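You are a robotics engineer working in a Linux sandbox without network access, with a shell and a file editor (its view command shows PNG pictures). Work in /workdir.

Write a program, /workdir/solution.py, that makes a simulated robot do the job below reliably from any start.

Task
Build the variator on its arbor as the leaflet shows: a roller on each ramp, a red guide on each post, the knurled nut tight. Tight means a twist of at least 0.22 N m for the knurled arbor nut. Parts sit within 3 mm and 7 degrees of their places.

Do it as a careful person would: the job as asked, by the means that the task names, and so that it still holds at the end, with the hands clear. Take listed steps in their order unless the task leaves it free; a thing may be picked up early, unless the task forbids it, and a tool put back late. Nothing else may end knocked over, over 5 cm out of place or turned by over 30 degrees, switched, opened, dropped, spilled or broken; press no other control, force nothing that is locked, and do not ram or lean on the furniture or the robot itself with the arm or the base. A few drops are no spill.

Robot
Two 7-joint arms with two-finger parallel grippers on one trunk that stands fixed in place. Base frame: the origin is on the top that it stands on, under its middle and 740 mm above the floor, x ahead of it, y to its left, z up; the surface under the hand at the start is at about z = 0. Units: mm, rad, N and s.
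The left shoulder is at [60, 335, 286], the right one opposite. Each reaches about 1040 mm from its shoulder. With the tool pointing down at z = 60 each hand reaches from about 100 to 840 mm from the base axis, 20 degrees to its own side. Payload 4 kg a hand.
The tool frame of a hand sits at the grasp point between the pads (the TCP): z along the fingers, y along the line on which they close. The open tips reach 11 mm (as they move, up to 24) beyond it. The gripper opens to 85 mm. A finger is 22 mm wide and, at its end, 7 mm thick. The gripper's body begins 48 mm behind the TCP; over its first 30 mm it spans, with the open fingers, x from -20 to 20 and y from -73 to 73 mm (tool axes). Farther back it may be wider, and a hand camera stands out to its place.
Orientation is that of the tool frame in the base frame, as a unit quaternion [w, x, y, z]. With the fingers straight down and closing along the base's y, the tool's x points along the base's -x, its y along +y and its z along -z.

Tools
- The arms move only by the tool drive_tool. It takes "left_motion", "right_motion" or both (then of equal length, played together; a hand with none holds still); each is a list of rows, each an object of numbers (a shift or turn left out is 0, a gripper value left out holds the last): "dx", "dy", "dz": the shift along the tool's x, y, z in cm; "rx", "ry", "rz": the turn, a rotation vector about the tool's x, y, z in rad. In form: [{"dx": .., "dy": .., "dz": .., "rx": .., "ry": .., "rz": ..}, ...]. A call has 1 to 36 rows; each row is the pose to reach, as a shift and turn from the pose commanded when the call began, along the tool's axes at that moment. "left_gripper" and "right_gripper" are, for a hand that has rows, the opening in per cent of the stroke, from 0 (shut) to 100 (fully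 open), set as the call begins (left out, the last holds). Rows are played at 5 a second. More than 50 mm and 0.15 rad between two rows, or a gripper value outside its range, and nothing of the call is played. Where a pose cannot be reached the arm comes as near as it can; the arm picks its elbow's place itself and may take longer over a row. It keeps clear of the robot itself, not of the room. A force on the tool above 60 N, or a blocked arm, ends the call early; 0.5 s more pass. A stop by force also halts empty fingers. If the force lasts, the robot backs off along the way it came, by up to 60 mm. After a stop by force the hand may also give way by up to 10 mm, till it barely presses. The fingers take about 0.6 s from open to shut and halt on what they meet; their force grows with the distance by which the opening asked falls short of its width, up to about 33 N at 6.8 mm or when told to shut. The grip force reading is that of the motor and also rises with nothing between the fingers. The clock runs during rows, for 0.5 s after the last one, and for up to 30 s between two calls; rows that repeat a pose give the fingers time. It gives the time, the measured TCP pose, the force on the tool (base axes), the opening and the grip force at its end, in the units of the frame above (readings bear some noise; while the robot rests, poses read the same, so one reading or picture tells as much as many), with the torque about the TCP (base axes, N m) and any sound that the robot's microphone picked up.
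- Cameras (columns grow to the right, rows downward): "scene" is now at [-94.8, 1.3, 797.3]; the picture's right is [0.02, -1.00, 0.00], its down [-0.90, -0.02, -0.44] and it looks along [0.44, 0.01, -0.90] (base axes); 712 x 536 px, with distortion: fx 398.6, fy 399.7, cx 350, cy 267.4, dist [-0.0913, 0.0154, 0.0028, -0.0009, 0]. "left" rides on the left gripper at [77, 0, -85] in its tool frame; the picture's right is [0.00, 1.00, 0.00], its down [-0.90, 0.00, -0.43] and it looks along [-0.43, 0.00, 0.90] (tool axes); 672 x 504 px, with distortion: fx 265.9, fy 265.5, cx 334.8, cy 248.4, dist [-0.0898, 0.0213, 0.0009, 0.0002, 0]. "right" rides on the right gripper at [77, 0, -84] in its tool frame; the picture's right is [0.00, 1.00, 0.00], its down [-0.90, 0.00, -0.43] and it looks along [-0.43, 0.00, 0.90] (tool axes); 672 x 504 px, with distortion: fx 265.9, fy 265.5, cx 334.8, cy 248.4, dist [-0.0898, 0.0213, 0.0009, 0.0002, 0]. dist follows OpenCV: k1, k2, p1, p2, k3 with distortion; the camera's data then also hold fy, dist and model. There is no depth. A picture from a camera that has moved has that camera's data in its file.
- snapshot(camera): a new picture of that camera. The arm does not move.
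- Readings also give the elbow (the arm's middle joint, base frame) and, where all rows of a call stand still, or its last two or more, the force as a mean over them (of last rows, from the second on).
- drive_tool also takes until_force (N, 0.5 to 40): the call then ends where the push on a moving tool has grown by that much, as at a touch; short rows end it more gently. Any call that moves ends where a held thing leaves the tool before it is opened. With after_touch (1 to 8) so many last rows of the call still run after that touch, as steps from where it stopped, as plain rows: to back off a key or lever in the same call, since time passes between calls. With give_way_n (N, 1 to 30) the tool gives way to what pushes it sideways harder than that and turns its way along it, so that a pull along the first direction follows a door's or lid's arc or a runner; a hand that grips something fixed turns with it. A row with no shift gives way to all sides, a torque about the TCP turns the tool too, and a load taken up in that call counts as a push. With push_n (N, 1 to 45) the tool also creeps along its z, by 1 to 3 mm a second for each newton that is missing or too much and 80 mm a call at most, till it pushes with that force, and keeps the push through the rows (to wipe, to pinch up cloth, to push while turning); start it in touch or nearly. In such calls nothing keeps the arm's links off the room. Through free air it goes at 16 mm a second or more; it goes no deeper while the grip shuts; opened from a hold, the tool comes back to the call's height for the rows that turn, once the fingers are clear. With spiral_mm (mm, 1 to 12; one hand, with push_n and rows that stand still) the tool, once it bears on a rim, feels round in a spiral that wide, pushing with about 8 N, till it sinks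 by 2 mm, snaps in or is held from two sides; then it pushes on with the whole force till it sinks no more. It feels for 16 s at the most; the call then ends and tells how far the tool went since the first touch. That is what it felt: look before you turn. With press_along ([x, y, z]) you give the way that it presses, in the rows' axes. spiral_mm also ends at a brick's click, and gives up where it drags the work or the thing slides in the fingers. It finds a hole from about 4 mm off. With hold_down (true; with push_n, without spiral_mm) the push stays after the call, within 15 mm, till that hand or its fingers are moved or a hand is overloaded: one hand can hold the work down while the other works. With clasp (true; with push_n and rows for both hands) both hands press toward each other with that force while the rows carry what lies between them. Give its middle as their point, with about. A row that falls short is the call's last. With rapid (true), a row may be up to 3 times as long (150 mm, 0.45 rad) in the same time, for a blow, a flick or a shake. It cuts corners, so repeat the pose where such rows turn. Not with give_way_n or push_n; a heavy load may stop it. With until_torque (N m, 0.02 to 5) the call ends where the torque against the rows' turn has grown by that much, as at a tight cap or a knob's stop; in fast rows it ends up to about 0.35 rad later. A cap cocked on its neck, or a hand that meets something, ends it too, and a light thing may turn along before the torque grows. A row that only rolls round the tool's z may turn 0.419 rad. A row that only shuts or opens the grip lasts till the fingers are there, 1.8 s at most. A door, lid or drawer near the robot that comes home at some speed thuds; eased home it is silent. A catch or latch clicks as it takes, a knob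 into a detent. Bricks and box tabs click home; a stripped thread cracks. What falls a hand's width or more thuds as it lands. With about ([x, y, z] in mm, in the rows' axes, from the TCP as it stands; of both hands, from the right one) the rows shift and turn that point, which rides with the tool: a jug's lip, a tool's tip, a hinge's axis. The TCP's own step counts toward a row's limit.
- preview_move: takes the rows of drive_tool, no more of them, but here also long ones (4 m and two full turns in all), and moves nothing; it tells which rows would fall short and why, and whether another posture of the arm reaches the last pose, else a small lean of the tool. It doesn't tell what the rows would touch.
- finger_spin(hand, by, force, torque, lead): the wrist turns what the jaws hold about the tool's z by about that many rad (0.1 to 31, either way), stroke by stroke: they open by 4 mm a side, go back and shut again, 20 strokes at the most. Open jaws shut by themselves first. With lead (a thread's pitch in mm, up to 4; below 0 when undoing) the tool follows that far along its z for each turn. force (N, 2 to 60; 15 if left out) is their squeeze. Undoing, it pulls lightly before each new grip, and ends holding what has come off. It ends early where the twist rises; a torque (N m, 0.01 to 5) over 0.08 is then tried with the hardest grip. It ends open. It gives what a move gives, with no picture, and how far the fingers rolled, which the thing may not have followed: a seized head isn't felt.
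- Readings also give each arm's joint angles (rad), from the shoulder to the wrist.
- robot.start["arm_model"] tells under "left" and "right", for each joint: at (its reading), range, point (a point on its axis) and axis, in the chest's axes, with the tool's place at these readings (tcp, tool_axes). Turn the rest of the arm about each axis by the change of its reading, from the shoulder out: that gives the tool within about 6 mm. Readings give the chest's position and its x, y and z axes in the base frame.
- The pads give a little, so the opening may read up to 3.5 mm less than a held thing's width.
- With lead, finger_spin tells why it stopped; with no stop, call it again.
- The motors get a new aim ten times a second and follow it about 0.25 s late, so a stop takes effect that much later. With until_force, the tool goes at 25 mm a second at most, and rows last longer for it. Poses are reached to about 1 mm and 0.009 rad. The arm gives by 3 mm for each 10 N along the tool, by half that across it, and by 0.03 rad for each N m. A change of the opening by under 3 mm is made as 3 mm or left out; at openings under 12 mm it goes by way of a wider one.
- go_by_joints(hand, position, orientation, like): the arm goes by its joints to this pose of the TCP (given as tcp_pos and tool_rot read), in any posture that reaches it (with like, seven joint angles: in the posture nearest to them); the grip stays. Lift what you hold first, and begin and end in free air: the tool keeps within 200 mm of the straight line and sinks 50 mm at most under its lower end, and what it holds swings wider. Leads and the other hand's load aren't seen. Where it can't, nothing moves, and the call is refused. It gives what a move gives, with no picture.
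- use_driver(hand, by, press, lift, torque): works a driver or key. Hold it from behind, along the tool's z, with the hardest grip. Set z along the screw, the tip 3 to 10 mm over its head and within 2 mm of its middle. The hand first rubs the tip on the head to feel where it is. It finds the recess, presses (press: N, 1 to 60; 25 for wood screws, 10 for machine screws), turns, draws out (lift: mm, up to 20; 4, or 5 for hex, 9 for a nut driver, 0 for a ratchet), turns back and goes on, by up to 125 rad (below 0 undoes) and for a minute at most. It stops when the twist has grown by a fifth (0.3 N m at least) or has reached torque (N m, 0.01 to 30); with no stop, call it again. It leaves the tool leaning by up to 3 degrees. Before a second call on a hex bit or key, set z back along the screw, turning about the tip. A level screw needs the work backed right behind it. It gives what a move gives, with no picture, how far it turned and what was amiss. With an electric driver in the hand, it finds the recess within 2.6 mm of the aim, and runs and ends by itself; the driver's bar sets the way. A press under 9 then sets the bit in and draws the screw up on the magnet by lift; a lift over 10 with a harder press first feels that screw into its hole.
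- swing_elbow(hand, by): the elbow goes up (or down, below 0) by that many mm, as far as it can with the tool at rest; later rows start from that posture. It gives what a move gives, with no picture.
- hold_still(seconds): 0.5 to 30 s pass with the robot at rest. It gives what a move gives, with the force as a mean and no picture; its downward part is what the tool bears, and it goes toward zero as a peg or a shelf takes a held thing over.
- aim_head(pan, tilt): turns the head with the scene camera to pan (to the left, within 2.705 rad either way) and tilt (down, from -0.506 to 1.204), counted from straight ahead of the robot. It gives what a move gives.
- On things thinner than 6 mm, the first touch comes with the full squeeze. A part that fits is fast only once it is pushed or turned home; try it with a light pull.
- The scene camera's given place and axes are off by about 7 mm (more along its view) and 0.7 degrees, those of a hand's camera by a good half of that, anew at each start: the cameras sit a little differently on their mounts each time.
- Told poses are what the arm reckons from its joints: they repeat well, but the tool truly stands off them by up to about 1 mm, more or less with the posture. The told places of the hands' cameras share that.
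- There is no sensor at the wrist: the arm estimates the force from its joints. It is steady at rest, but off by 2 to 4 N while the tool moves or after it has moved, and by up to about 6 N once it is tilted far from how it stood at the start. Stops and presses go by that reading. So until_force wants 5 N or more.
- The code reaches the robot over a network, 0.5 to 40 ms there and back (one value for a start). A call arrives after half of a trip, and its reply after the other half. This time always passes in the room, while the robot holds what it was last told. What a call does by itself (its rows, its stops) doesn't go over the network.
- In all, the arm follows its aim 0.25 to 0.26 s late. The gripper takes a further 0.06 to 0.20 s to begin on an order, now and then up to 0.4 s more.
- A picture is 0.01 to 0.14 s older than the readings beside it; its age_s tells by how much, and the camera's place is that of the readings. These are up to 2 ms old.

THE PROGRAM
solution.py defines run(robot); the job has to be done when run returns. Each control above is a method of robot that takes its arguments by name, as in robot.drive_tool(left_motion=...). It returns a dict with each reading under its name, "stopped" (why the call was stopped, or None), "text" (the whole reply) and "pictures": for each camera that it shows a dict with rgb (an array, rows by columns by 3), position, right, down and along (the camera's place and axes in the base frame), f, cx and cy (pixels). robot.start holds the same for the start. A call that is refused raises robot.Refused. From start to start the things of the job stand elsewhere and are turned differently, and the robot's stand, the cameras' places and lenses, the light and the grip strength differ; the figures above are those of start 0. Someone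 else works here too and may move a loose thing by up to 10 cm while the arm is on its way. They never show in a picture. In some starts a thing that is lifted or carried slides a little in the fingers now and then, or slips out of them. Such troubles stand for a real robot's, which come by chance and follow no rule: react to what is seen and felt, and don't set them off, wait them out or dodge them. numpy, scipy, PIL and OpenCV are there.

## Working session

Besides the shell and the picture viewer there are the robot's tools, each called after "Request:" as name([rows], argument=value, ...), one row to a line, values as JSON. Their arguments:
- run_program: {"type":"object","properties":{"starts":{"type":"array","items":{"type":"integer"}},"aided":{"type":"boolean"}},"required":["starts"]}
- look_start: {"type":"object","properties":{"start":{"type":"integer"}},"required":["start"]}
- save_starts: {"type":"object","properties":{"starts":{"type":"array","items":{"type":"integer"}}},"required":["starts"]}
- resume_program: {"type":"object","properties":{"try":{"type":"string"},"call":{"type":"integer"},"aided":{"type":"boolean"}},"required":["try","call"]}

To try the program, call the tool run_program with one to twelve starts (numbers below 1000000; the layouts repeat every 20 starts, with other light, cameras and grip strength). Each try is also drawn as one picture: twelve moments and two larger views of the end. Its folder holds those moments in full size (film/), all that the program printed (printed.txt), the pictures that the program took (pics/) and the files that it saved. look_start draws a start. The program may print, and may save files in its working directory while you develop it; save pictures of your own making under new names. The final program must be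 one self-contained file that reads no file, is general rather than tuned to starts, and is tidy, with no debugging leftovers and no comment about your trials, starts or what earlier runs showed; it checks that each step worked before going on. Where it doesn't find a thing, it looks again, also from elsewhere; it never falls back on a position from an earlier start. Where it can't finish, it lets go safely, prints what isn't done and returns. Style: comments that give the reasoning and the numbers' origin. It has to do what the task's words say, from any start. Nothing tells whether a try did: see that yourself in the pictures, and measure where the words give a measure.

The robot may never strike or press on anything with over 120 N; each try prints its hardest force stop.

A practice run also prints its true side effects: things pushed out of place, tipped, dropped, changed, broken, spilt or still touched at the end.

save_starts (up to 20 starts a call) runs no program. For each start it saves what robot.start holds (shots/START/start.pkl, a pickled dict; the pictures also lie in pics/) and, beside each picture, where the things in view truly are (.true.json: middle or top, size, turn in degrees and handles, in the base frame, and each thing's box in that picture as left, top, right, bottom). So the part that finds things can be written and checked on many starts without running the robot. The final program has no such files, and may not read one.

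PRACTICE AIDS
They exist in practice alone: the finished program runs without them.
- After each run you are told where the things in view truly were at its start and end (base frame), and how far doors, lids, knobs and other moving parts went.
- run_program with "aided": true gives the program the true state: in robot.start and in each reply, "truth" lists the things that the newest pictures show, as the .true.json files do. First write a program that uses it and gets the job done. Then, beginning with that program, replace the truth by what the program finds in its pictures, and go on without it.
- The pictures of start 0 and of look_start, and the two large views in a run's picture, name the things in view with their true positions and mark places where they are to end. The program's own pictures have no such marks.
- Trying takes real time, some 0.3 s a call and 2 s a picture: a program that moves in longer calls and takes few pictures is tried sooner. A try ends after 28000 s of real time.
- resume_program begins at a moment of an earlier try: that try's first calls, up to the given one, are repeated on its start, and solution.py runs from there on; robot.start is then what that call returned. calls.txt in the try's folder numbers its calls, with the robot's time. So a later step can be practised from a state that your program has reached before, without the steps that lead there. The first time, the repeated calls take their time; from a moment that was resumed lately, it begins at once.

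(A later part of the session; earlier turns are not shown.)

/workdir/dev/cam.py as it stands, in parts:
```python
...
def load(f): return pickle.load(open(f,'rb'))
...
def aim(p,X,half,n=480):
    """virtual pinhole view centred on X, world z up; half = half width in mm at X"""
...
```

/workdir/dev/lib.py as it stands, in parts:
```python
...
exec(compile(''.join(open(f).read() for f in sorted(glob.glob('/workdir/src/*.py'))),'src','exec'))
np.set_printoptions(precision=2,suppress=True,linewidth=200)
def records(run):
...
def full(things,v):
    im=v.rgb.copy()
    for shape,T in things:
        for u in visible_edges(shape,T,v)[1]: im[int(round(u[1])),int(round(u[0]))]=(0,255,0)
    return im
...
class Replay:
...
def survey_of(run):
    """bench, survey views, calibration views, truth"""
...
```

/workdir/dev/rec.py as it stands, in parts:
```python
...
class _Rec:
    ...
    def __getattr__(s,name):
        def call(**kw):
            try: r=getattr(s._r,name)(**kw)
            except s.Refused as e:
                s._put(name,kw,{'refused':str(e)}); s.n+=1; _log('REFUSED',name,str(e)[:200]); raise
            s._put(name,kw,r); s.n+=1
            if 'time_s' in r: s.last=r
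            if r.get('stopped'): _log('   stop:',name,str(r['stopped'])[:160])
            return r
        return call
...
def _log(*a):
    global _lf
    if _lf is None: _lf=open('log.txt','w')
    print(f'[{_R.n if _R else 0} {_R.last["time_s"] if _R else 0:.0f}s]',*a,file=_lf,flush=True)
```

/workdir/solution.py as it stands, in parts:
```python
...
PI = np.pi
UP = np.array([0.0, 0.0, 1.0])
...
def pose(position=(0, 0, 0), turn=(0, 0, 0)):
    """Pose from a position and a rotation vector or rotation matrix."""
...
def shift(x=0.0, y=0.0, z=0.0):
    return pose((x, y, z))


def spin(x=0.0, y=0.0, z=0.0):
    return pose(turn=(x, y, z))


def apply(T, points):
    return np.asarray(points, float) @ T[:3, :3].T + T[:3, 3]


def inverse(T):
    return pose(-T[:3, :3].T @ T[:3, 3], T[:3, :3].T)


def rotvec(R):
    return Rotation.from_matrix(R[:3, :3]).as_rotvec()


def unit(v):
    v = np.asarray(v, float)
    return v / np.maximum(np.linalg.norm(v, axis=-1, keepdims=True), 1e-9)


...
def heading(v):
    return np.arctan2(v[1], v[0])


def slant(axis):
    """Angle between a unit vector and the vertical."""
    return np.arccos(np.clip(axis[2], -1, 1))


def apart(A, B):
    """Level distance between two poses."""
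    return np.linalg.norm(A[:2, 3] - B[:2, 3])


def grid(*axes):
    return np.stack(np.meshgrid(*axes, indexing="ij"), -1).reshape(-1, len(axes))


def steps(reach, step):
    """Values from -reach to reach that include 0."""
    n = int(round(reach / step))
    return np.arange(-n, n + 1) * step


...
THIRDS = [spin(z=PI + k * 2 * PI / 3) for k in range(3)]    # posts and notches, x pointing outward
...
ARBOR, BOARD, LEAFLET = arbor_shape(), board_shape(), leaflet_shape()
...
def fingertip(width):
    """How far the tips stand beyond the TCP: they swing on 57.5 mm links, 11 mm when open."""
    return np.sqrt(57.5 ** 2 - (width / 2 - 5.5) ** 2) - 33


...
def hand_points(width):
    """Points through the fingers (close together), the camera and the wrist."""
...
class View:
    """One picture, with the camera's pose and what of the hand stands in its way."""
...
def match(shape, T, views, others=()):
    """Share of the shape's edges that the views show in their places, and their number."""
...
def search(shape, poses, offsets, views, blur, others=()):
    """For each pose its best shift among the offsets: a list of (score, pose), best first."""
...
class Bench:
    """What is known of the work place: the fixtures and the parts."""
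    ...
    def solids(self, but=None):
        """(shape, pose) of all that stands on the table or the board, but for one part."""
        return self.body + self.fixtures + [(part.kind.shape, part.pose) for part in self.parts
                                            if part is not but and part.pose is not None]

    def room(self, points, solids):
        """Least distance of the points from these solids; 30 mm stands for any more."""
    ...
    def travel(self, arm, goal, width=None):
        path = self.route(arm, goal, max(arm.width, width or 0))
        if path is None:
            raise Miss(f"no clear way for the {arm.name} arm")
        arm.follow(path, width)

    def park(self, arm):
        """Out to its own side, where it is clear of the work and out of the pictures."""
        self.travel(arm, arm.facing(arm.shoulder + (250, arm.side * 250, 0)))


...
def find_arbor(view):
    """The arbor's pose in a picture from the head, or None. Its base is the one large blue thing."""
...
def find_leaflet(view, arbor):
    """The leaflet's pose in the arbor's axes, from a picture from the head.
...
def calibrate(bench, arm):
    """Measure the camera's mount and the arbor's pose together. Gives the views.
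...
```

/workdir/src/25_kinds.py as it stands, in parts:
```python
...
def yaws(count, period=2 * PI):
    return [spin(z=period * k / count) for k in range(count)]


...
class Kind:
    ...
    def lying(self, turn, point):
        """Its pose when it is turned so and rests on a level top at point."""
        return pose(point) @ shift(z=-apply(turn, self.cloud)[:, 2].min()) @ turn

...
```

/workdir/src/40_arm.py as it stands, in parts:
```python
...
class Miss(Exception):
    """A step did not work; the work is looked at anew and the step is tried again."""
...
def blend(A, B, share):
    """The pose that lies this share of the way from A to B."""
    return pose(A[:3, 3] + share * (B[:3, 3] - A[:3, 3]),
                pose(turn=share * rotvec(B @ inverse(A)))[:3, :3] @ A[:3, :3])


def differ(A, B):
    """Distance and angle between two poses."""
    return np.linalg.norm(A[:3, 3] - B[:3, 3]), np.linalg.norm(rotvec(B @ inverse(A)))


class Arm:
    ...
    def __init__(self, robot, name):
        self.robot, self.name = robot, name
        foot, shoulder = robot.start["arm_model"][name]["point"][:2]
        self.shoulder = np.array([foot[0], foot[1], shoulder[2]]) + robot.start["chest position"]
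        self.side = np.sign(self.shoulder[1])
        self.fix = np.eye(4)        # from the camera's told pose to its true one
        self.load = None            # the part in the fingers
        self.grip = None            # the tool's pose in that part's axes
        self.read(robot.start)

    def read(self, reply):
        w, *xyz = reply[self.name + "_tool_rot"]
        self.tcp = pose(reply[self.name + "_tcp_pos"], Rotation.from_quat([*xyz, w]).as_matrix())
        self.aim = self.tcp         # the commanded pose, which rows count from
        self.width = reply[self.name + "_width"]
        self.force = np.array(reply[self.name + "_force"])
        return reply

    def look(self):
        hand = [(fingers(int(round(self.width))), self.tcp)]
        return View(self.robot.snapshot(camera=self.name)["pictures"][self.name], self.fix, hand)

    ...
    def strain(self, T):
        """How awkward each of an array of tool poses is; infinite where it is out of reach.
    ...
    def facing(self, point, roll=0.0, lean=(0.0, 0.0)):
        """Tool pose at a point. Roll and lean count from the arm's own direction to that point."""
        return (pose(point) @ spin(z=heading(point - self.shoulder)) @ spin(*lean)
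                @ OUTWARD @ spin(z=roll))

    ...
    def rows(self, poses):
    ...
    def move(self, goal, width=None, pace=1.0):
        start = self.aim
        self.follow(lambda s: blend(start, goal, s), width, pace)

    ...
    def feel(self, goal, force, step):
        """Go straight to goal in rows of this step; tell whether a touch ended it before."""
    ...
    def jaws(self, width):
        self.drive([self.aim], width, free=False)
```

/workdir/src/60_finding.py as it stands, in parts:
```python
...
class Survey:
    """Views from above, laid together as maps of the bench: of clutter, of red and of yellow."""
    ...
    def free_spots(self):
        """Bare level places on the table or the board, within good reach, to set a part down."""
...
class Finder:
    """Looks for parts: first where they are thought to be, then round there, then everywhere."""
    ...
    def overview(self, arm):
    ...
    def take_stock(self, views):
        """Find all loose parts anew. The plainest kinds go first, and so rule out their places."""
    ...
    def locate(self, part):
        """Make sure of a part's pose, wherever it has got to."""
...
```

```bash
cd /workdir && cat > build.py <<'E'
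import sys,glob
s=''.join(open(f).read() for f in sorted(glob.glob('/workdir/src/*.py')))
if not sys.argv[1:]: s=''.join(l for l in s.splitlines(True) if '#DEV' not in l)
for t in sys.argv[1:]: s+='\n\n'+open(f'/workdir/dev/{t}.py').read()
open('/workdir/solution.py','w').write(s)
compile(s,'solution.py','exec'); print(len(s.splitlines()),'lines')
E
cat > src/70_planning.py <<'E'


# ---------------------------------------------------------------- planning

SHAFT_TOP = 114.0
# Heights on the arbor: its collar ends at 52 mm, and each part adds its own thickness.
STACK = {SPACER: 54.5, BOSS: 73.5, PULLEY: 57.0, PLATE: 90.0, WASHER: 103.5, NUT: 112.5}


def nearest_twin(kind, T, seat):
    """The seat, turned to that one of its equal turns which is nearest to T."""
    if kind.round:
        axis = seat[:3, 2] * (1 if seat[:3, 2] @ T[:3, 2] >= 0 else -1)
        turn = unit(np.cross(T[:3, 2], axis)) * np.arccos(min(1.0, T[:3, 2] @ axis))
        return pose(seat[:3, 3], pose(turn=turn)[:3, :3] @ T[:3, :3])
    return min(seat @ kind.twins, key=lambda S: differ(S, T)[1])


def seats(bench, kind):
    """The places where parts of this kind belong."""
    pulley, plate = bench.of(PULLEY)[0].pose, bench.of(PLATE)[0].pose
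    if kind is ROLLER:
        # A roller comes to rest at the low, inner end of its ramp.
        return [pulley @ pocket @ shift(25, 0, 21) @ spin(x=PI / 2) for pocket in SIXTHS]
    if kind is GUIDE:
        # Its slot has to take the post and its foot the plate's notch, so it goes midway between them.
        midway = blend(pulley @ shift(z=33), nearest_twin(PLATE, pulley, plate), 0.5)
        return [midway @ post @ shift(38.4, 0, 3.5) for post in THIRDS]
    turn = heading((pulley if kind is PLATE else bench.arbor)[:3, 0])
    return [pose(bench.arbor[:3, 3] + STACK[kind] * UP, (0, 0, turn))]


def free_seats(bench, kind):
    taken = [part.pose for part in bench.of(kind) if part.fitted]
    return [seat for seat in seats(bench, kind) if all(apart(seat, T) > 8 for T in taken)]


def way_out(tool):
    """The most upward way along which open pads slide off a part."""
    return unit(UP - tool[:3, 1] * tool[2, 1])


class Station:
    """A place where a part is gripped or let go: the tool poses there for each hold, with their costs.

    Reach and lean are rated for all at once; the slow test for clearance is made only of the favourites."""

    def __init__(self, bench, arm, part, poses, holds, lean, play, drop=0.0, cost=0.0):
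        self.bench, self.part, self.poses, self.holds = bench, part, np.array(poses), holds
        self.play, self.drop = play, drop       # how much wider the jaws open; how high it may be let go
        self.tools = self.poses[None] @ np.array([grip for grip, _, _ in holds])[:, None]
        tools = self.tools.reshape(-1, 4, 4)
        leaning = slant(-tools[:, :3, 2])
        fit = (leaning <= lean) & (np.abs(tools[:, 2, 1]) < 0.5)
        self.costs = np.full(len(tools), np.inf)
        self.costs[fit] = cost + arm.strain(tools[fit]) + 1.5 * (leaning[fit] / 0.8) ** 4 + 2 * np.abs(tools[fit, 2, 1])
        self.costs = self.costs.reshape(len(holds), -1)
        self.least = self.costs.min(1)
        self.rises = {}

    def clearance(self, T, tool, width):
        """The cost of bringing the hand here: infinite if it would touch anything."""
        bench, kind = self.bench, self.part.kind
        shut, opened = (apply(tool, hand_points(int(round(w)))) for w in (width, width + self.play))
        if bench.room(shut, bench.floors + bench.stands + bench.solids(self.part)) < 0.5:
            return np.inf
        swept = np.vstack([opened + rise * way_out(tool) for rise in (0, 7, 15, 25)])
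        own = bench.room(swept, bench.floors + bench.stands + [(kind.shape, T)])
        others = bench.room(swept, bench.solids(self.part))
        return 0.12 * max(0, 8 - others) if min(own, others) > 0.5 else np.inf

    def settle(self, hold):
        """Test the favourite for a hold. Gives (the part's pose, its rise) if that was tested before."""
        which = hold, self.costs[hold].argmin()
        T = self.poses[which[1]]
        if which in self.rises:
            return T, self.rises[which]
        for rise in np.arange(0, self.drop + 0.1, 0.75):
            cost = self.clearance(shift(z=rise) @ T, shift(z=rise) @ self.tools[which], self.holds[hold][1])
            if cost < np.inf:
                break
        self.rises[which] = rise
        self.costs[which] += cost + 0.12 * rise
        self.least[hold] = self.costs[hold].min()
        return None


def cheapest(pairs, limit):
    """The best (arm, hold, stations' results) among (arm, hold costs, stations), or None above limit."""
    while pairs:
        totals = [costs + sum(station.least for station in stations) for _, costs, stations in pairs]
        best = int(np.argmin([total.min() for total in totals]))
        hold, (arm, _, stations) = int(totals[best].argmin()), pairs[best]
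        if totals[best][hold] > limit:
            break
        results = []
        for station in stations:
            results.append(station.settle(hold))
            if results[-1] is None:
                break
        else:
            return totals[best][hold], arm, stations, hold, results
    return None


class Plan:
    """How one part is moved once: to its seat, or to a bare spot where it can be gripped better."""

    def __init__(self, bench, spots, part, holder=None):
        """With a holder, that arm has the part already and only its goal is chosen."""
        kind = part.kind
        holds = [(holder.grip, holder.span, 0.0)] if holder else kind.holds
        costs = np.array([cost for _, _, cost in holds])
        arms = [holder] if holder else bench.arms
        picks = {arm: [] if holder else [Station(bench, arm, part, part.pose @ kind.twins, holds, 1.06, 7,
                                                 cost=0.6 * (arm is not bench.active))] for arm in arms}
        best, pairs = None, []
        for least, goals in self.tiers(bench, spots, part, holder):
            if best and best[0] < least:
                break
            pairs += [(arm, costs, picks[arm] + [Station(bench, arm, part, goal, holds, *how, cost=least)])
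                      for arm in arms for goal, how in goals(arm)]
            best = cheapest(pairs, 60)
        if best is None:
            raise Miss(f"no way was found to move the {kind.name}")
        self.cost, self.arm, stations, hold, results = best
        grip, self.span, _ = holds[hold]
        self.grip = inverse(part.pose) @ results[0][0] @ grip if not holder else grip
        self.goal, self.rise = results[-1]
        self.goal = self.goal @ grip @ inverse(self.grip)
        self.play = stations[-1].play
        self.seating = apart(self.goal, bench.arbor) < 50

    @staticmethod
    def tiers(bench, spots, part, holder):
        """Sorts of goals, each with its least cost and, for an arm, its (poses, lean, play, drop)."""
        kind = part.kind

        def in_seats(arm):
            # The nut is spun by the wrist, so the tool has to stand along the shaft. A roller is let go
            # 1.5 mm up its ramp, clear of the hub, and between its neighbours the jaws open but little.
            for seat in free_seats(bench, kind):
                if kind is ROLLER:
                    yield seat @ shift(1.5) @ kind.twins, (0.3, 4, kind.drop)
                else:
                    yield seat @ kind.twins, (0.12 if kind is NUT else 0.55, 6, kind.drop)

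        def on_spots(turns):
            def goals(arm):
                for spot in spots(arm):
                    rolls = kind.twins if kind.round else [UPRIGHT]
                    yield [kind.lying(yaw @ turn, spot) @ roll for turn in turns for roll in rolls
                           for yaw in yaws(1 if kind.round and turn[2, 2] > 0.99 else 12)], (1.06, 7, 1.5)
            return goals

        def like(turn):
            along = (part.pose[2, :3] * turn[2, :3]).sum()
            return abs(abs(part.pose[2, 2]) - abs(turn[2, 2])) < 0.1 if kind.round else along > 0.95

        yield 0.0, in_seats
        ready = kind.rests[0]
        yield 2.0 + 3 * like(ready) + 20 * (like(ready) and part.staged > 0), on_spots([ready])
        others = [turn for turn in kind.rests[1:] if not like(turn)]
        if others:
            yield 14.0, on_spots(others)
        if not like(ready):
            yield 26.0, on_spots([turn for turn in kind.rests if like(turn)] or [ready])
E
cat > src/80_job.py <<'E'


# ---------------------------------------------------------------- the job

class Job:
    def __init__(self, robot):
        self.robot, self.bench = robot, Bench(robot)
        self.finder = Finder(self.bench)

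    def get_bearings(self):
        """Find the arbor and the leaflet, measure the cameras' mounts and look for all parts."""
        bench = self.bench
        view = View(self.robot.start["pictures"]["scene"])
        arbor = find_arbor(view)
        leaflet = find_leaflet(view, arbor)
        bench.arbor, bench.board, bench.leaflet = arbor, arbor, arbor @ leaflet
        bench.park(bench.arms[0])
        views = []
        for arm in bench.arms[::-1]:
            calibrate(bench, arm)
            bench.board, bench.leaflet = bench.arbor, bench.arbor @ leaflet
            _log(arm.name, 'fix', arm.fix[:3, 3], rotvec(arm.fix) * 100, 'arbor', bench.arbor[:3, 3], heading(bench.arbor[:3, 0]) * 100)  #DEV
            views += self.finder.overview(arm)
        self.finder.take_stock(views)

    def spots(self, arm):
        """Up to three bare places, some way apart, where this arm works at ease."""
        bench, chosen = self.bench, []
        spots = self.finder.survey.free_spots()
        costs = arm.strain(np.array([arm.facing(spot + 25 * UP) for spot in spots]))
        costs += np.abs(np.hypot(*(spots - arm.shoulder).T[:2]) - 400) / 150 + np.hypot(*(spots - bench.arbor[:3, 3]).T[:2]) / 300
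        for spot in spots[np.argsort(costs)[:np.isfinite(costs).sum()]]:
            column = spot + grid([0], [0], [10, 60, 120])
            if (len(chosen) < 3 and all(np.linalg.norm(spot - other) > 70 for other in chosen)
                    and bench.room(column, bench.solids(arm.load) + bench.stands) >= 30):
                chosen.append(spot)
        return chosen

    # -- one move of a part

    def take(self, part, plan):
        bench, arm, kind = self.bench, plan.arm, part.kind
        tool = part.pose @ plan.grip
        above = pose(22 * way_out(tool))
        bench.travel(arm, above @ tool, plan.span + 7)
        # The last look before the grip is taken in the same posture, so the arm's own errors drop out.
        view, others = arm.look(), bench.solids(part)
        T = fit(kind.shape, part.pose, [view], (1.5, 1.5, 0.3, 0, 0, 0.04), 5, others)
        score = match(kind.shape, T, [view], others)
        _log('  hover', T[:3, 3] - part.pose[:3, 3], 'score %.2f' % score)  #DEV
        if score < 0.7 * SEEN:
            raise Miss(f"the {kind.name} is no longer where it was")
        part.pose, tool = T, T @ plan.grip
        arm.move(blend(tool, above @ tool, 0.8), pace=0.3)
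        if arm.feel(tool, 10, 4) and differ(arm.tcp, tool)[0] > 1.5:
            raise Miss(f"the fingers met something beside the {kind.name}")
        arm.jaws(0)
        _log('  grip', arm.tcp[:3, 3] - tool[:3, 3], 'width', arm.width, plan.span, arm.force)  #DEV
        if not -4.5 < arm.width - plan.span < 1.5:
            raise Miss(f"the jaws shut to {arm.width:.0f} mm on the {kind.name}")
        # The pads centre the part and square it up; along them it stays as it stood.
        off = inverse(arm.tcp) @ tool
        arm.grip, arm.span, arm.load = plan.grip @ shift(-off[0, 3], 0, -off[2, 3]), plan.span, part
        arm.move(shift(z=28) @ arm.aim, pace=0.15)
        self.check_load(arm)

    def check_load(self, arm):
        """Look how the part sits in the fingers, where it may have slid; gives the picture."""
        kind, view = arm.load.kind, arm.look()
        if not -4.5 < arm.width - arm.span < 1.5:
            raise Miss(f"the {kind.name} has slipped out of the fingers")
        held, axes = arm.tcp @ inverse(arm.grip), arm.tcp[:3, :3]
        T = fit(kind.shape, held, [view], (0.6, 0.25, 0.3, 0.004, 0.015, 0.01), 3, axes=axes)
        score = match(kind.shape, T, [view])
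        # Between the pads it can slide in their plane and turn about the line of the grip.
        pads = arm.tcp @ shift(z=fingertip(arm.span) - 3)
        poses = [pads @ spin(y=turn) @ inverse(pads) @ held for turn in steps(0.6, 0.06)]
        for _, S in search(kind.shape, poses, grid(steps(9, 0.75), [0], steps(9, 0.75)) @ axes.T, [view], 0.8)[:3]:
            S = fit(kind.shape, S, [view], (1.5, 0.25, 1.5, 0.004, 0.06, 0.01), 2, axes=axes)
            slid = match(kind.shape, S, [view])
            _log('     alt %.2f' % slid, (inverse(arm.tcp) @ S - inverse(arm.grip))[:3, 3], axes.T @ rotvec(S @ inverse(held)) * 100)  #DEV
            if slid > 1.12 * score + 0.02:
                T, score = S, slid / 1.12
        _log('  load %.2f' % score, (inverse(arm.tcp) @ T - inverse(arm.grip))[:3, 3], axes.T @ rotvec(T @ inverse(held)) * 100, 'w', arm.width)  #DEV
        arm.grip, arm.load.pose = inverse(T) @ arm.tcp, T
        return view

    def check_arbor(self, arm, view):
        """Measure the arbor, and the pulley and the plate on it, from where the arm now stands."""
        bench = self.bench
        others = [(part.kind.shape, part.pose) for part in bench.parts if part.fitted or part is arm.load]
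        seen = fit(ARBOR, bench.arbor, [view], (1, 1, 0.3, 0, 0, 0.005), 3, others)
        _log('  arbor', seen[:3, 3] - bench.arbor[:3, 3], '%.2f' % match(ARBOR, seen, [view], others))  #DEV
        for part in bench.parts:
            if part.fitted:
                part.pose = seen @ inverse(bench.arbor) @ part.pose
        bench.arbor = seen
        for part in bench.of(PULLEY) + bench.of(PLATE):
            if part.fitted:
                _was = part.pose  #DEV
                part.pose = fit(part.kind.shape, part.pose, [view], (0.5, 0.5, 0.1, 0, 0, 0.03), 3, bench.solids(part))
                _log('  ' + part.kind.name, part.pose[:3, 3] - _was[:3, 3], rotvec(part.pose @ inverse(_was)) * 100, '%.2f' % match(part.kind.shape, part.pose, [view], bench.solids(part)))  #DEV

    def put(self, arm):
        bench, part = self.bench, arm.load
        kind = part.kind
        plan = Plan(bench, self.spots, part, arm)
        foot = apply(plan.goal, kind.cloud)[:, 2].min()
        top = bench.arbor[2, 3] + SHAFT_TOP + 8 if plan.seating else foot + 25
        bench.travel(arm, shift(z=top - foot) @ plan.goal @ arm.grip)
        view = self.check_load(arm)
        if plan.seating:
            self.check_arbor(arm, view)
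        seat = min(free_seats(bench, kind), key=lambda S: apart(S, plan.goal)) if plan.seating else plan.goal
        seat = seat @ shift(1.5 * (kind is ROLLER))
        goal = shift(z=plan.rise) @ nearest_twin(kind, part.pose, seat)
        _log('  put', 'seat' if plan.seating else 'stage', goal[:3, 3], 'rise', plan.rise, 'lean %.2f' % slant(-(goal @ arm.grip)[:3, 2]))  #DEV
        arm.move(shift(z=top - foot - plan.rise - 4) @ goal @ arm.grip, pace=0.2)
        tool = goal @ arm.grip
        if kind is NUT and plan.seating:
            return self.screw_on(arm, tool)
        touched = arm.feel(tool, 12, 4)
        _log('  down', touched, arm.tcp[:3, 3] - tool[:3, 3], arm.force)  #DEV
        if touched and arm.tcp[2, 3] - tool[2, 3] > 1.5:
            for _ in range(3):
                reply = arm.read(self.robot.drive_tool(**arm.rows([arm.aim]), push_n=10, spiral_mm=3, press_along=(-arm.aim[2, :3]).tolist()))
                _log('  spiral', arm.tcp[:3, 3] - tool[:3, 3], arm.force, reply['text'][:400])  #DEV
                if arm.tcp[2, 3] - tool[2, 3] < 1.5:
                    break
        arm.look()  #DEV
        part.pose = goal
        part.staged += not plan.seating
        arm.jaws(arm.span + plan.play)
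        arm.load = None
        arm.move(pose(max(top - foot, 25) * way_out(arm.aim)) @ arm.aim, pace=0.2)

    def screw_on(self, arm, tool):
        part = arm.load
        touched = arm.feel(tool, 6, 1.5)
        _log('  nut down', touched, arm.tcp[:3, 3] - tool[:3, 3], arm.force)  #DEV
        arm.look()  #DEV
        for _ in range(5):
            reply = arm.read(self.robot.finger_spin(hand=arm.name, by=20, lead=1.25, torque=0.33))
            _log('  spin', arm.tcp[:3, 3] - tool[:3, 3], arm.force, arm.width, reply['text'][:500])  #DEV
            arm.look()  #DEV
            if reply["stopped"]:
                break
        part.pose, arm.load = tool @ inverse(arm.grip), None
        arm.move(shift(z=30) @ arm.aim, pace=0.2)

    def is_seated(self, part):
        for seat in free_seats(self.bench, part.kind):
            way, angle = differ(part.pose, nearest_twin(part.kind, part.pose, seat))
            if way < 10:  #DEV
                _log('  seat off', part.pose[:3, 3] - seat[:3, 3], 'angle %.1f' % np.degrees(angle))  #DEV
            if way < 2.5 and angle < 0.1:
                return True
        return False

    def recover(self):
        arm = self.bench.active
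        if arm:
            if arm.load:
                raise RuntimeError
            arm.jaws(arm.width + 7)
            arm.move(shift(z=30) @ arm.aim, pace=0.2)

    def fit_part(self, part):
        for _ in range(4):
            try:
                self.finder.locate(part)
                _found(part)  #DEV
                if self.is_seated(part):
                    part.fitted = True
                    return
                if apart(part.pose, self.bench.arbor) < 60:
                    raise RuntimeError("not seated")
                plan = Plan(self.bench, self.spots, part)
                _log('  plan', plan.arm.name, 'cost %.1f' % plan.cost, 'span', plan.span, 'seat' if plan.seating else 'stage', 'rise', plan.rise, 'lean %.2f' % slant(-(part.pose @ plan.grip)[:3, 2]))  #DEV
                self.take(part, plan)
                self.put(plan.arm)
            except Miss as miss:
                print(miss)
                self.recover()
        raise RuntimeError("gave up")


def run(robot):
    job = Job(robot)
    job.get_bearings()
    _checkpoint(job)  #DEV
    for part in job.bench.parts:
        job.fit_part(part)
        _checkpoint(job)  #DEV
    job.bench.park(job.bench.active)
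E
cat > dev/p_job.py <<'E'
_run=run; _print=print
def print(*a): _log('PRINT',*a)
def _truth(part):
    T=_R.truth.get('all') or []
    key=part.kind.name.split()[-1]; c=apply(part.pose,part.kind.middle)
    T=[x for x in T if key in x['name'].split()[-1]]
    if not T: return ''
    x=min(T,key=lambda x:np.linalg.norm(c-x['centre']))
    return f"true-est {np.array(x['centre'])-c} tilt {x['tilt']} yaw {x['yaw']}"
def _found(part):
    _log('FOUND',part.kind.name,part.pose[:3,3],'tilt %.0f yaw %.1f'%(np.degrees(slant(part.pose[:3,2])),np.degrees(heading(part.pose[:3,0]))),'m %.2f'%getattr(part,'match',0),_truth(part))
def _checkpoint(job):
    b=job.bench
    st=dict(n=_R.n,arbor=b.arbor,board=b.board,leaflet=b.leaflet,fix=[a.fix for a in b.arms],active=b.active and b.active.name,
            parts=[(p.pose,p.fitted,p.staged) for p in b.parts],spots=job.finder.survey.free_spots())
    with open('states.pkl','ab') as f: _pk.dump(st,f)
    _log('CHECKPOINT',sum(p.fitted for p in b.parts),'missing',[p.kind.name for p in b.parts if p.pose is None],'cpu %.0f'%_tm.process_time())
def run(robot):
    global _R
    robot=_R=_Rec(robot); t=_tm.time()
    try: _run(robot)
    except Exception:
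        _log(_tb.format_exc()); _print(_tb.format_exc()[-300:])
    _print('calls',_R.n,'real %.0f s cpu %.0f s'%(_tm.time()-t,_tm.process_time()))
E
python - <<'E'
import re
p='/workdir/dev/rec.py';s=open(p).read()
s=s.replace("            if 'time_s' in r: s.last=r\n","            if 'time_s' in r: s.last=r\n            if r.get('truth'): s.truth['all']=r['truth']\n")
open(p,'w').write(s)
p='/workdir/src/40_arm.py';s=open(p).read()
s=s.replace("        self.grip = None            # the tool's pose in that part's axes\n","        self.grip = None            # the tool's pose in that part's axes\n        self.span = None            # the part's width between the pads\n")
open(p,'w').write(s)
p='/workdir/dev/lib.py';s=open(p).read()
s=s.replace("np.set_printoptions","_log=lambda *a:print(*a)\nnp.set_printoptions",1)
open(p,'w').write(s)
E
cat > /tmp/t6.py <<'E'
exec(open('/workdir/dev/lib.py').read())
import time
run='runs/009_start24'
b,sv,cv,T=survey_of(run)
J=Job(Replay(run));J.bench=b;J.finder=Finder(b);J.finder.survey=Survey(b,sv)
spots=J.finder.survey.free_spots();J.finder.survey.free_spots=lambda:spots
J.finder.take_stock(sv)
pickle.dump([p.pose for p in b.parts],open('/tmp/poses24.pkl','wb'))
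for p in b.parts:
    if p.pose is None: print(p.kind.name,'missing');continue
    t=time.time()
    try:
        pl=Plan(b,J.spots,p)
        print(p.kind.name,p.pose[:3,3],'%.0f'%np.degrees(slant(p.pose[:3,2])),pl.arm.name,'%.1f'%pl.cost,pl.span,pl.seating,pl.rise,'lean %.2f %.2f'%(slant(-(p.pose@pl.grip)[:3,2]),slant(-(pl.goal@pl.grip)[:3,2])),(inverse(pl.grip))[:3,3],'%.1fs'%(time.time()-t))
    except Miss as e: print(e)
    p.pose=free_seats(b,p.kind)[0] if not pl.seating else pl.goal;p.fitted=True
    if p.kind is ROLLER: p.pose=min(seats(b,ROLLER),key=lambda S:apart(S,p.pose))
E
python /tmp/t6.py
```

```text
spacer [264.9  230.46  23.53] 0 right 1.8 36 True 1.5 lean 0.00 0.00 [ 0.   -0.   19.62] 8.2s
drive boss [175.98 141.66  11.78] 88 right 26.8 24 False 0.0 lean 0.30 0.26 [-2.9  -0.   19.91] 0.8s
pulley [395.05 280.18  12.36] 0 left 1.0 31 True 0.0 lean 0.00 0.00 [-0.   -0.   44.02] 0.4s
roller missing
roller [309.51 -94.77  21.18] 90 right 5.7 14 False 0.0 lean 0.26 0.26 [ 0.    0.   26.98] 48.9s
roller [ 309.51 -149.96   21.36] 90 right 5.7 14 False 0.0 lean 0.26 0.26 [-0.    0.   26.98] 36.7s
roller [309.43 -39.86  20.84] 90 left 5.7 14 False 0.0 lean 0.00 0.26 [-0.    0.   26.98] 29.2s
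roller [254.29 -94.84  21.05] 90 right 5.7 14 False 0.0 lean 0.26 0.26 [ 0.   -0.   26.98] 23.4s
roller [254.28 -40.09  21.03] 90 right 5.7 18 False 0.0 lean 0.26 0.26 [ 0.   -0.   20.39] 15.7s
ramp plate [414.52 -79.48  20.08] 0 left 0.7 26 True 0.0 lean 0.00 0.00 [-0.    0.   29.81] 0.3s
guide [ 254.97 -149.75   21.1 ] 66 left 6.5 12 False 0.0 lean 0.63 0.52 [ 0.  0. 23.] 0.1s
guide [ 337.26 -180.16   21.24] 0 left 1.6 18 True 0.0 lean 0.00 0.00 [-0.   -0.   25.44] 1.1s
guide [ 396.58 -199.1    20.93] 0 left 1.9 18 True 0.0 lean 0.00 0.00 [ 0.    0.   25.44] 1.2s
washer [ 434.84 -184.36   21.62] 0 right 1.1 30 True 0.0 lean 0.00 0.00 [-0.   -0.   20.71] 1.1s
nut [264.44 290.21  22.42] 0 right 1.3 34 True 0.0 lean 0.00 0.00 [-0.   -0.   17.84] 0.1s
```

```bash
cd /workdir && cat > /tmp/t7.py <<'E'
exec(open('/workdir/dev/lib.py').read())
import time
run='runs/009_start24'
b,sv,cv,T=survey_of(run)
for p,P in zip(b.parts,pickle.load(open('/tmp/poses24.pkl','rb'))): p.pose=P
boss=b.parts[1];P0=boss.pose
for p in b.parts[:3]: p.pose=seats(b,p.kind)[0];p.fitted=True
S=seats(b,ROLLER)
for k in (1,5): b.parts[3+k].pose=S[k];b.parts[3+k].fitted=True
part=b.parts[3]
for h in ROLLER.holds[:6]:
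  for rise in (4.5,6,7.5):
    G=shift(z=rise)@S[0]@shift(1.5)
    tools=G@ROLLER.twins@h[0]
    tl=[t for t in tools if slant(-t[:3,2])<0.05]
    o=[]
    for t in tl[:2]:
        for w in (14,18):
            pts=apply(t,hand_points(w))
            o.append([round(b.room(pts,[s]),1) for s in b.solids(part) if b.room(pts,[s])<1.5])
    print(h[0][:3,3],h[2],rise,len(tl),o)
print([slant(-(S[0]@ROLLER.twins@ROLLER.holds[0][0])[:,:3,2]).round(2)])
boss.pose=P0;boss.fitted=False
for arm in b.arms:
    st=Station(b,arm,boss,boss.pose@BOSS.twins,BOSS.holds,1.06,7)
    for h in range(0,117,9):
        while np.isfinite(st.least[h]) and st.settle(h) is None: pass
    print(arm.name,st.least[0:117:9])
E
python /tmp/t7.py
```

```text
[  0.   -26.98   0.  ] 0.0 4.5 2 [[np.float64(-1.9), np.float64(-0.3), np.float64(-0.3)], [np.float64(-1.5), np.float64(-1.1), np.float64(-1.1)], [np.float64(-1.9), np.float64(-0.3), np.float64(-0.3)], [np.float64(-1.5), np.float64(-1.1), np.float64(-1.1)]]
[  0.   -26.98   0.  ] 0.0 6 2 [[np.float64(-1.9), np.float64(0.9), np.float64(0.9)], [np.float64(-1.5), np.float64(0.2), np.float64(0.2)], [np.float64(-1.9), np.float64(0.9), np.float64(0.9)], [np.float64(-1.5), np.float64(0.2), np.float64(0.2)]]
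[  0.   -26.98   0.  ] 0.0 7.5 2 [[np.float64(-1.9)], [np.float64(-1.5)], [np.float64(-1.9)], [np.float64(-1.5)]]
[ -4.   -26.98   0.  ] 0.32 4.5 2 [[np.float64(-1.8)], [np.float64(-1.7)], [np.float64(1.5), np.float64(0.0), np.float64(-0.2), np.float64(-0.2)], [np.float64(0.1), np.float64(-1.1), np.float64(-1.1)]]
[ -4.   -26.98   0.  ] 0.32 6 2 [[np.float64(-1.8)], [np.float64(-1.7)], [np.float64(1.5), np.float64(1.0), np.float64(1.0)], [np.float64(0.4), np.float64(0.3), np.float64(0.3)]]
[ -4.   -26.98   0.  ] 0.32 7.5 2 [[np.float64(-1.8)], [np.float64(-1.7)], [np.float64(1.5)], [np.float64(0.4)]]
[  4.   -26.98   0.  ] 0.32 4.5 2 [[np.float64(1.5), np.float64(0.0), np.float64(-0.2), np.float64(-0.2)], [np.float64(0.1), np.float64(-1.1), np.float64(-1.1)], [np.float64(-1.8)], [np.float64(-1.7)]]
[  4.   -26.98   0.  ] 0.32 6 2 [[np.float64(1.5), np.float64(1.0), np.float64(1.0)], [np.float64(0.4), np.float64(0.3), np.float64(0.3)], [np.float64(-1.8)], [np.float64(-1.7)]]
[  4.   -26.98   0.  ] 0.32 7.5 2 [[np.float64(1.5)], [np.float64(0.4)], [np.float64(-1.8)], [np.float64(-1.7)]]
[  0.   -28.48   0.  ] 0.5 4.5 2 [[np.float64(-1.9), np.float64(0.9), np.float64(0.9)], [np.float64(-1.5), np.float64(0.2), np.float64(0.2)], [np.float64(-1.9), np.float64(0.9), np.float64(0.9)], [np.float64(-1.5), np.float64(0.2), np.float64(0.2)]]
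[  0.   -28.48   0.  ] 0.5 6 2 [[np.float64(-1.9)], [np.float64(-1.5)], [np.float64(-1.9)], [np.float64(-1.5)]]
[  0.   -28.48   0.  ] 0.5 7.5 2 [[np.float64(-1.5)], [np.float64(-1.4)], [np.float64(-1.5)], [np.float64(-1.4)]]
[ -4.   -28.48   0.  ] 0.8200000000000001 4.5 2 [[np.float64(-1.8)], [np.float64(-1.7)], [np.float64(1.5), np.float64(1.0), np.float64(1.0)], [np.float64(0.4), np.float64(0.3), np.float64(0.3)]]
[ -4.   -28.48   0.  ] 0.8200000000000001 6 2 [[np.float64(-1.8)], [np.float64(-1.7)], [np.float64(1.5)], [np.float64(0.4)]]
[ -4.   -28.48   0.  ] 0.8200000000000001 7.5 2 [[np.float64(-1.5)], [np.float64(-1.4)], [np.float64(1.5)], [np.float64(0.4)]]
[  4.   -28.48   0.  ] 0.8200000000000001 4.5 2 [[np.float64(1.5), np.float64(1.0), np.float64(1.0)], [np.float64(0.4), np.float64(0.3), np.float64(0.3)], [np.float64(-1.8)], [np.float64(-1.7)]]
[  4.   -28.48   0.  ] 0.8200000000000001 6 2 [[np.float64(1.5)], [np.float64(0.4)], [np.float64(-1.8)], [np.float64(-1.7)]]
[  4.   -28.48   0.  ] 0.8200000000000001 7.5 2 [[np.float64(1.5)], [np.float64(0.4)], [np.float64(-1.5)], [np.float64(-1.4)]]
[array([3.14, 2.88, 2.62, 2.36, 2.09, 1.83, 1.57, 1.31, 1.05, 0.79, 0.52, 0.26, 0.  , 0.26, 0.52, 0.79, 1.05, 1.31, 1.57, 1.83, 2.09, 2.36, 2.62, 2.88, 3.14, 2.88, 2.62, 2.36, 2.09, 1.83, 1.57, 1.31,
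       1.05, 0.79, 0.52, 0.26, 0.  , 0.26, 0.52, 0.79, 1.05, 1.31, 1.57, 1.83, 2.09, 2.36, 2.62, 2.88])]
left [1.04 1.07  inf  inf  inf  inf  inf  inf  inf  inf  inf  inf 1.08]
right [0.31 0.57  inf  inf  inf  inf  inf  inf  inf  inf  inf 0.85 0.33]
```

```bash
cd /workdir && cat > /tmp/t7.py <<'E'
exec(open('/workdir/dev/lib.py').read())
import time
run='runs/009_start24'
b,sv,cv,T=survey_of(run)
for p,P in zip(b.parts,pickle.load(open('/tmp/poses24.pkl','rb'))): p.pose=P
boss=b.parts[1];print(boss.pose,b.arbor[:3,3])
for h in (9,18,27,36):
    tools=boss.pose@BOSS.twins@BOSS.holds[h][0]
    for t in tools:
        if slant(-t[:3,2])<1.06 and abs(t[2,1])<0.1:
            pts=apply(t,hand_points(31))
            print(h,t[:3,2],t[:3,0],[a.strain(t[None])[0].round(1) for a in b.arms],[(k,round(b.room(pts,[s]),1)) for k,s in enumerate(b.floors+b.solids()) if b.room(pts,[s])<3])
E
python /tmp/t7.py
```

```text
[[ -0.04   0.01  -1.   175.98]
 [ -0.    -1.    -0.01 141.66]
 [ -1.     0.     0.04  11.78]
 [  0.     0.     0.     1.  ]] [359.49  90.49  -0.32]
9 [ 0.22  0.   -0.98] [-0.98 -0.01 -0.22] [np.float64(inf), np.float64(0.7)] []
9 [-0.3  -0.   -0.95] [ 0.95  0.01 -0.3 ] [np.float64(0.6), np.float64(0.1)] []
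18 [ 0.47  0.01 -0.89] [-0.88 -0.01 -0.47] [np.float64(inf), np.float64(inf)] [(0, np.float64(2.8))]
18 [-0.53 -0.01 -0.85] [ 0.85  0.01 -0.53] [np.float64(0.1), np.float64(0.1)] [(0, np.float64(2.0))]
27 [ 0.68  0.01 -0.73] [-0.73 -0.01 -0.68] [np.float64(inf), np.float64(inf)] [(0, np.float64(1.1))]
27 [-0.73 -0.01 -0.68] [ 0.68  0.01 -0.73] [np.float64(0.0), np.float64(0.0)] [(0, np.float64(0.5)), (1, np.float64(-5.6)), (6, np.float64(-6.7)), (7, np.float64(-6.4))]
36 [ 0.85  0.01 -0.53] [-0.53 -0.01 -0.85] [np.float64(inf), np.float64(inf)] [(0, np.float64(-19.5))]
```

```bash
cd /workdir && cat > /tmp/t7.py <<'E'
exec(open('/workdir/dev/lib.py').read())
import time
run='runs/009_start24'
b,sv,cv,T=survey_of(run)
for p,P in zip(b.parts,pickle.load(open('/tmp/poses24.pkl','rb'))): p.pose=P
boss=b.parts[1]
J=Job(Replay(run));J.bench=b;J.finder=Finder(b);J.finder.survey=Survey(b,sv)
for arm in b.arms:
    sp=J.spots(arm);print(sp)
    for poses in (boss.pose@BOSS.twins,BOSS.lying(UPRIGHT,sp[0])@BOSS.twins):
        st=Station(b,arm,boss,poses,BOSS.holds,1.06,7)
        print('before',st.least[0:117:9])
        for h in range(0,117,9):
            while np.isfinite(st.least[h]) and st.settle(h) is None: pass
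        print(arm.name,st.least[0:117:9])
t=(boss.pose@BOSS.twins@BOSS.holds[18][0]);t=min(t,key=lambda t:np.linalg.norm(t[:3,2]-[-.53,0,-.85]))
for rise in (0,7,15,25):
    pts=apply(t,hand_points(31))+rise*way_out(t);print(rise,[(k,round(b.room(pts,[s]),1)) for k,s in enumerate(b.floors+b.solids()) if b.room(pts,[s])<3])
E
python /tmp/t7.py
```

```text
[array([162.  , -54.  ,  -0.32]), array([522.  , 288.  ,  -0.32]), array([432.  , 396.  ,  11.68])]
before [1.04 0.66 0.43 1.7   inf  inf  inf  inf  inf 4.9  2.89 1.51 1.08]
left [1.04 0.66 0.43  inf  inf  inf  inf  inf  inf  inf  inf  inf 1.08]
before [ inf  inf  inf  inf  inf 0.6  0.36 0.13 0.31 1.41 4.42  inf  inf]
left [ inf  inf  inf  inf  inf 0.6  0.36 0.13 0.31 1.44  inf  inf  inf]
[array([162.  ,  54.  ,  -0.32]), array([ 468.  , -306.  ,   -0.32]), array([90.  , 72.  , -0.32])]
before [0.31 0.16 0.43 1.74  inf  inf  inf  inf  inf 3.37 1.71 0.85 0.33]
right [0.31 0.16 0.43  inf  inf  inf  inf  inf  inf  inf  inf 0.85 0.33]
before [ inf  inf  inf  inf  inf 0.6  0.36 0.13 0.31 1.41 4.42  inf  inf]
right [ inf  inf  inf  inf  inf 0.6  0.36 0.13 0.31 1.68  inf  inf  inf]
0 [(0, np.float64(2.0))]
7 []
15 []
25 []
```

```bash
cd /workdir && python - <<'E'
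import pickle,numpy as np
np.set_printoptions(precision=2,suppress=True,linewidth=200)
s=pickle.load(open('shots/0/start.pkl','rb'))
m=s['arm_model']['left']
for k,v in m.items(): print(k,np.array(v))
E
cat dev/kin.py dev/swiv.py; grep -h -o "fall short.*" runs/*/log.txt runs/*/printed.txt 2>/dev/null | cut -c1-260 | head -8
```

```text
at [ 0.05  0.38 -0.65  1.45  0.23  1.39  2.44]
range [[-3.05  3.05]
 [-2.2   2.2 ]
 [-3.05  3.05]
 [ 0.03  2.53]
 [-3.05  3.05]
 [-2.04  2.04]
 [-3.05  3.05]]
point [[  60.   330.  -128.3]
 [  60.3  335.4    0. ]
 [ 137.8  338.1  195.7]
 [ 211.1  329.6  392.8]
 [ 363.6  191.9  357.1]
 [ 442.9  124.2  338.3]
 [ 442.8  124.   170.9]]
axis [[ 0.    0.   -1.  ]
 [ 0.05  1.    0.  ]
 [ 0.37 -0.02  0.93]
 [ 0.6   0.77 -0.22]
 [ 0.75 -0.64 -0.18]
 [ 0.65  0.76 -0.  ]
 [-0.   -0.   -1.  ]]
slides [False False False False False False False]
tcp [442.7 124.   28.8]
tool_axes [[-1. -0.  0.]
 [-0.  1. -0.]
 [-0. -0. -1.]]
import numpy as np, pickle
from scipy.spatial.transform import Rotation as Rot
def fk(m,q):
    R=np.eye(3);t=np.zeros(3);pts=[];axs=[]
    for p,a,q0,qq in zip(m['point'],m['axis'],m['at'],q):
        p=np.array(p);a=np.array(a);a=a/np.linalg.norm(a)
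        pts.append(R@p+t);axs.append(R@a)
        Q=Rot.from_rotvec(a*(qq-q0)).as_matrix()
        t=t+R@(p-Q@p);R=R@Q
    return R@np.array(m['tcp'])+t,R@np.array(m['tool_axes']).T,np.array(pts),np.array(axs)
if __name__=='__main__':
    np.set_printoptions(precision=3,suppress=True,linewidth=200)
    for s in (0,1,2):
        d=pickle.load(open(f'shots/{s}/start.pkl','rb'))
        for h in ('left','right'):
            t,R,p,a=fk(d['arm_model'][h],np.zeros(7))
            if s==0: print(h,t,R,p,a,sep='\n')
    for s in range(20):
        d=pickle.load(open(f'shots/{s}/start.pkl','rb'))
        print(s,d['chest position'],d['arm_model']['left']['point'][0],d['left_tcp_pos'],d['left_tool_rot'],d['right_tcp_pos'],d['head pan, tilt'],[ (round(p['f']),p['rgb'].shape[:2]) for p in d['pictures'].values()])
import sys,glob; sys.path.insert(0,'/workdir/dev')
from base import *
from cam import load
np.set_printoptions(precision=2,suppress=True,linewidth=200)
for h,sg in(('left',1),('right',-1)):
  for i in list(range(0,11,2))+list(range(11,26,2)):
    l=load(f'runs/004_start0/{h}{i}.pkl')['last'];R=q2R(l[h+'_tool_rot']);W=np.array(l[h+'_tcp_pos'])-R[:,2]*309.5
    S=np.array([60,sg*330,286.]);E=np.array(l[h+'_elbow']);u=(W-S)/np.linalg.norm(W-S);up=np.array([0,0,1])-u*u[2];up/=np.linalg.norm(up);o=np.cross(up,u)*sg
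    print(h,i,'swivel out %.2f'%np.arctan2((E-S)@o,(E-S)@up),'q7',l[h+'_joint angles'][6],end=' | ')
  print()
fall short: row 1, 2 (row 1: the arm would meet the robot's body; short by 60.0 mm and 0.0 rad; no clear posture reaches the last pose from here)
fall short: row 1, 2 (row 1: the arm would meet the other arm; short by 57.0 mm and 0.192 rad; no clear posture reaches the last pose from here)
fall short: row 1, 2 (row 1: the arm would meet the other arm; short by 22.0 mm and 0.07 rad; no clear posture reaches the last pose from here)
fall short: row 1, 2 (row 1: the arm would meet the other arm; short by 6.0 mm and 0.035 rad; no clear posture reaches the last pose from here; it does w
fall short: row 2 (row 2: the arm would meet the other arm; short by 7.0 mm and 0.0 rad; no clear posture reaches the last pose from here; it does with t
fall short: row 1, 2 (row 1: the arm would meet the other arm; short by 7.0 mm and 0.035 rad; no clear posture reaches the last pose from here; it does w
fall short: row 1, 2 (row 1: joint 4 at its end (1 is at the shoulder); short by 24.0 mm and 0.0 rad; no clear posture reaches the last pose from here; i
fall short: row 1, 2 (row 1: the arm would meet the robot's body; short by 53.0 mm and 0.0 rad; no clear posture reaches the last pose from here)
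```

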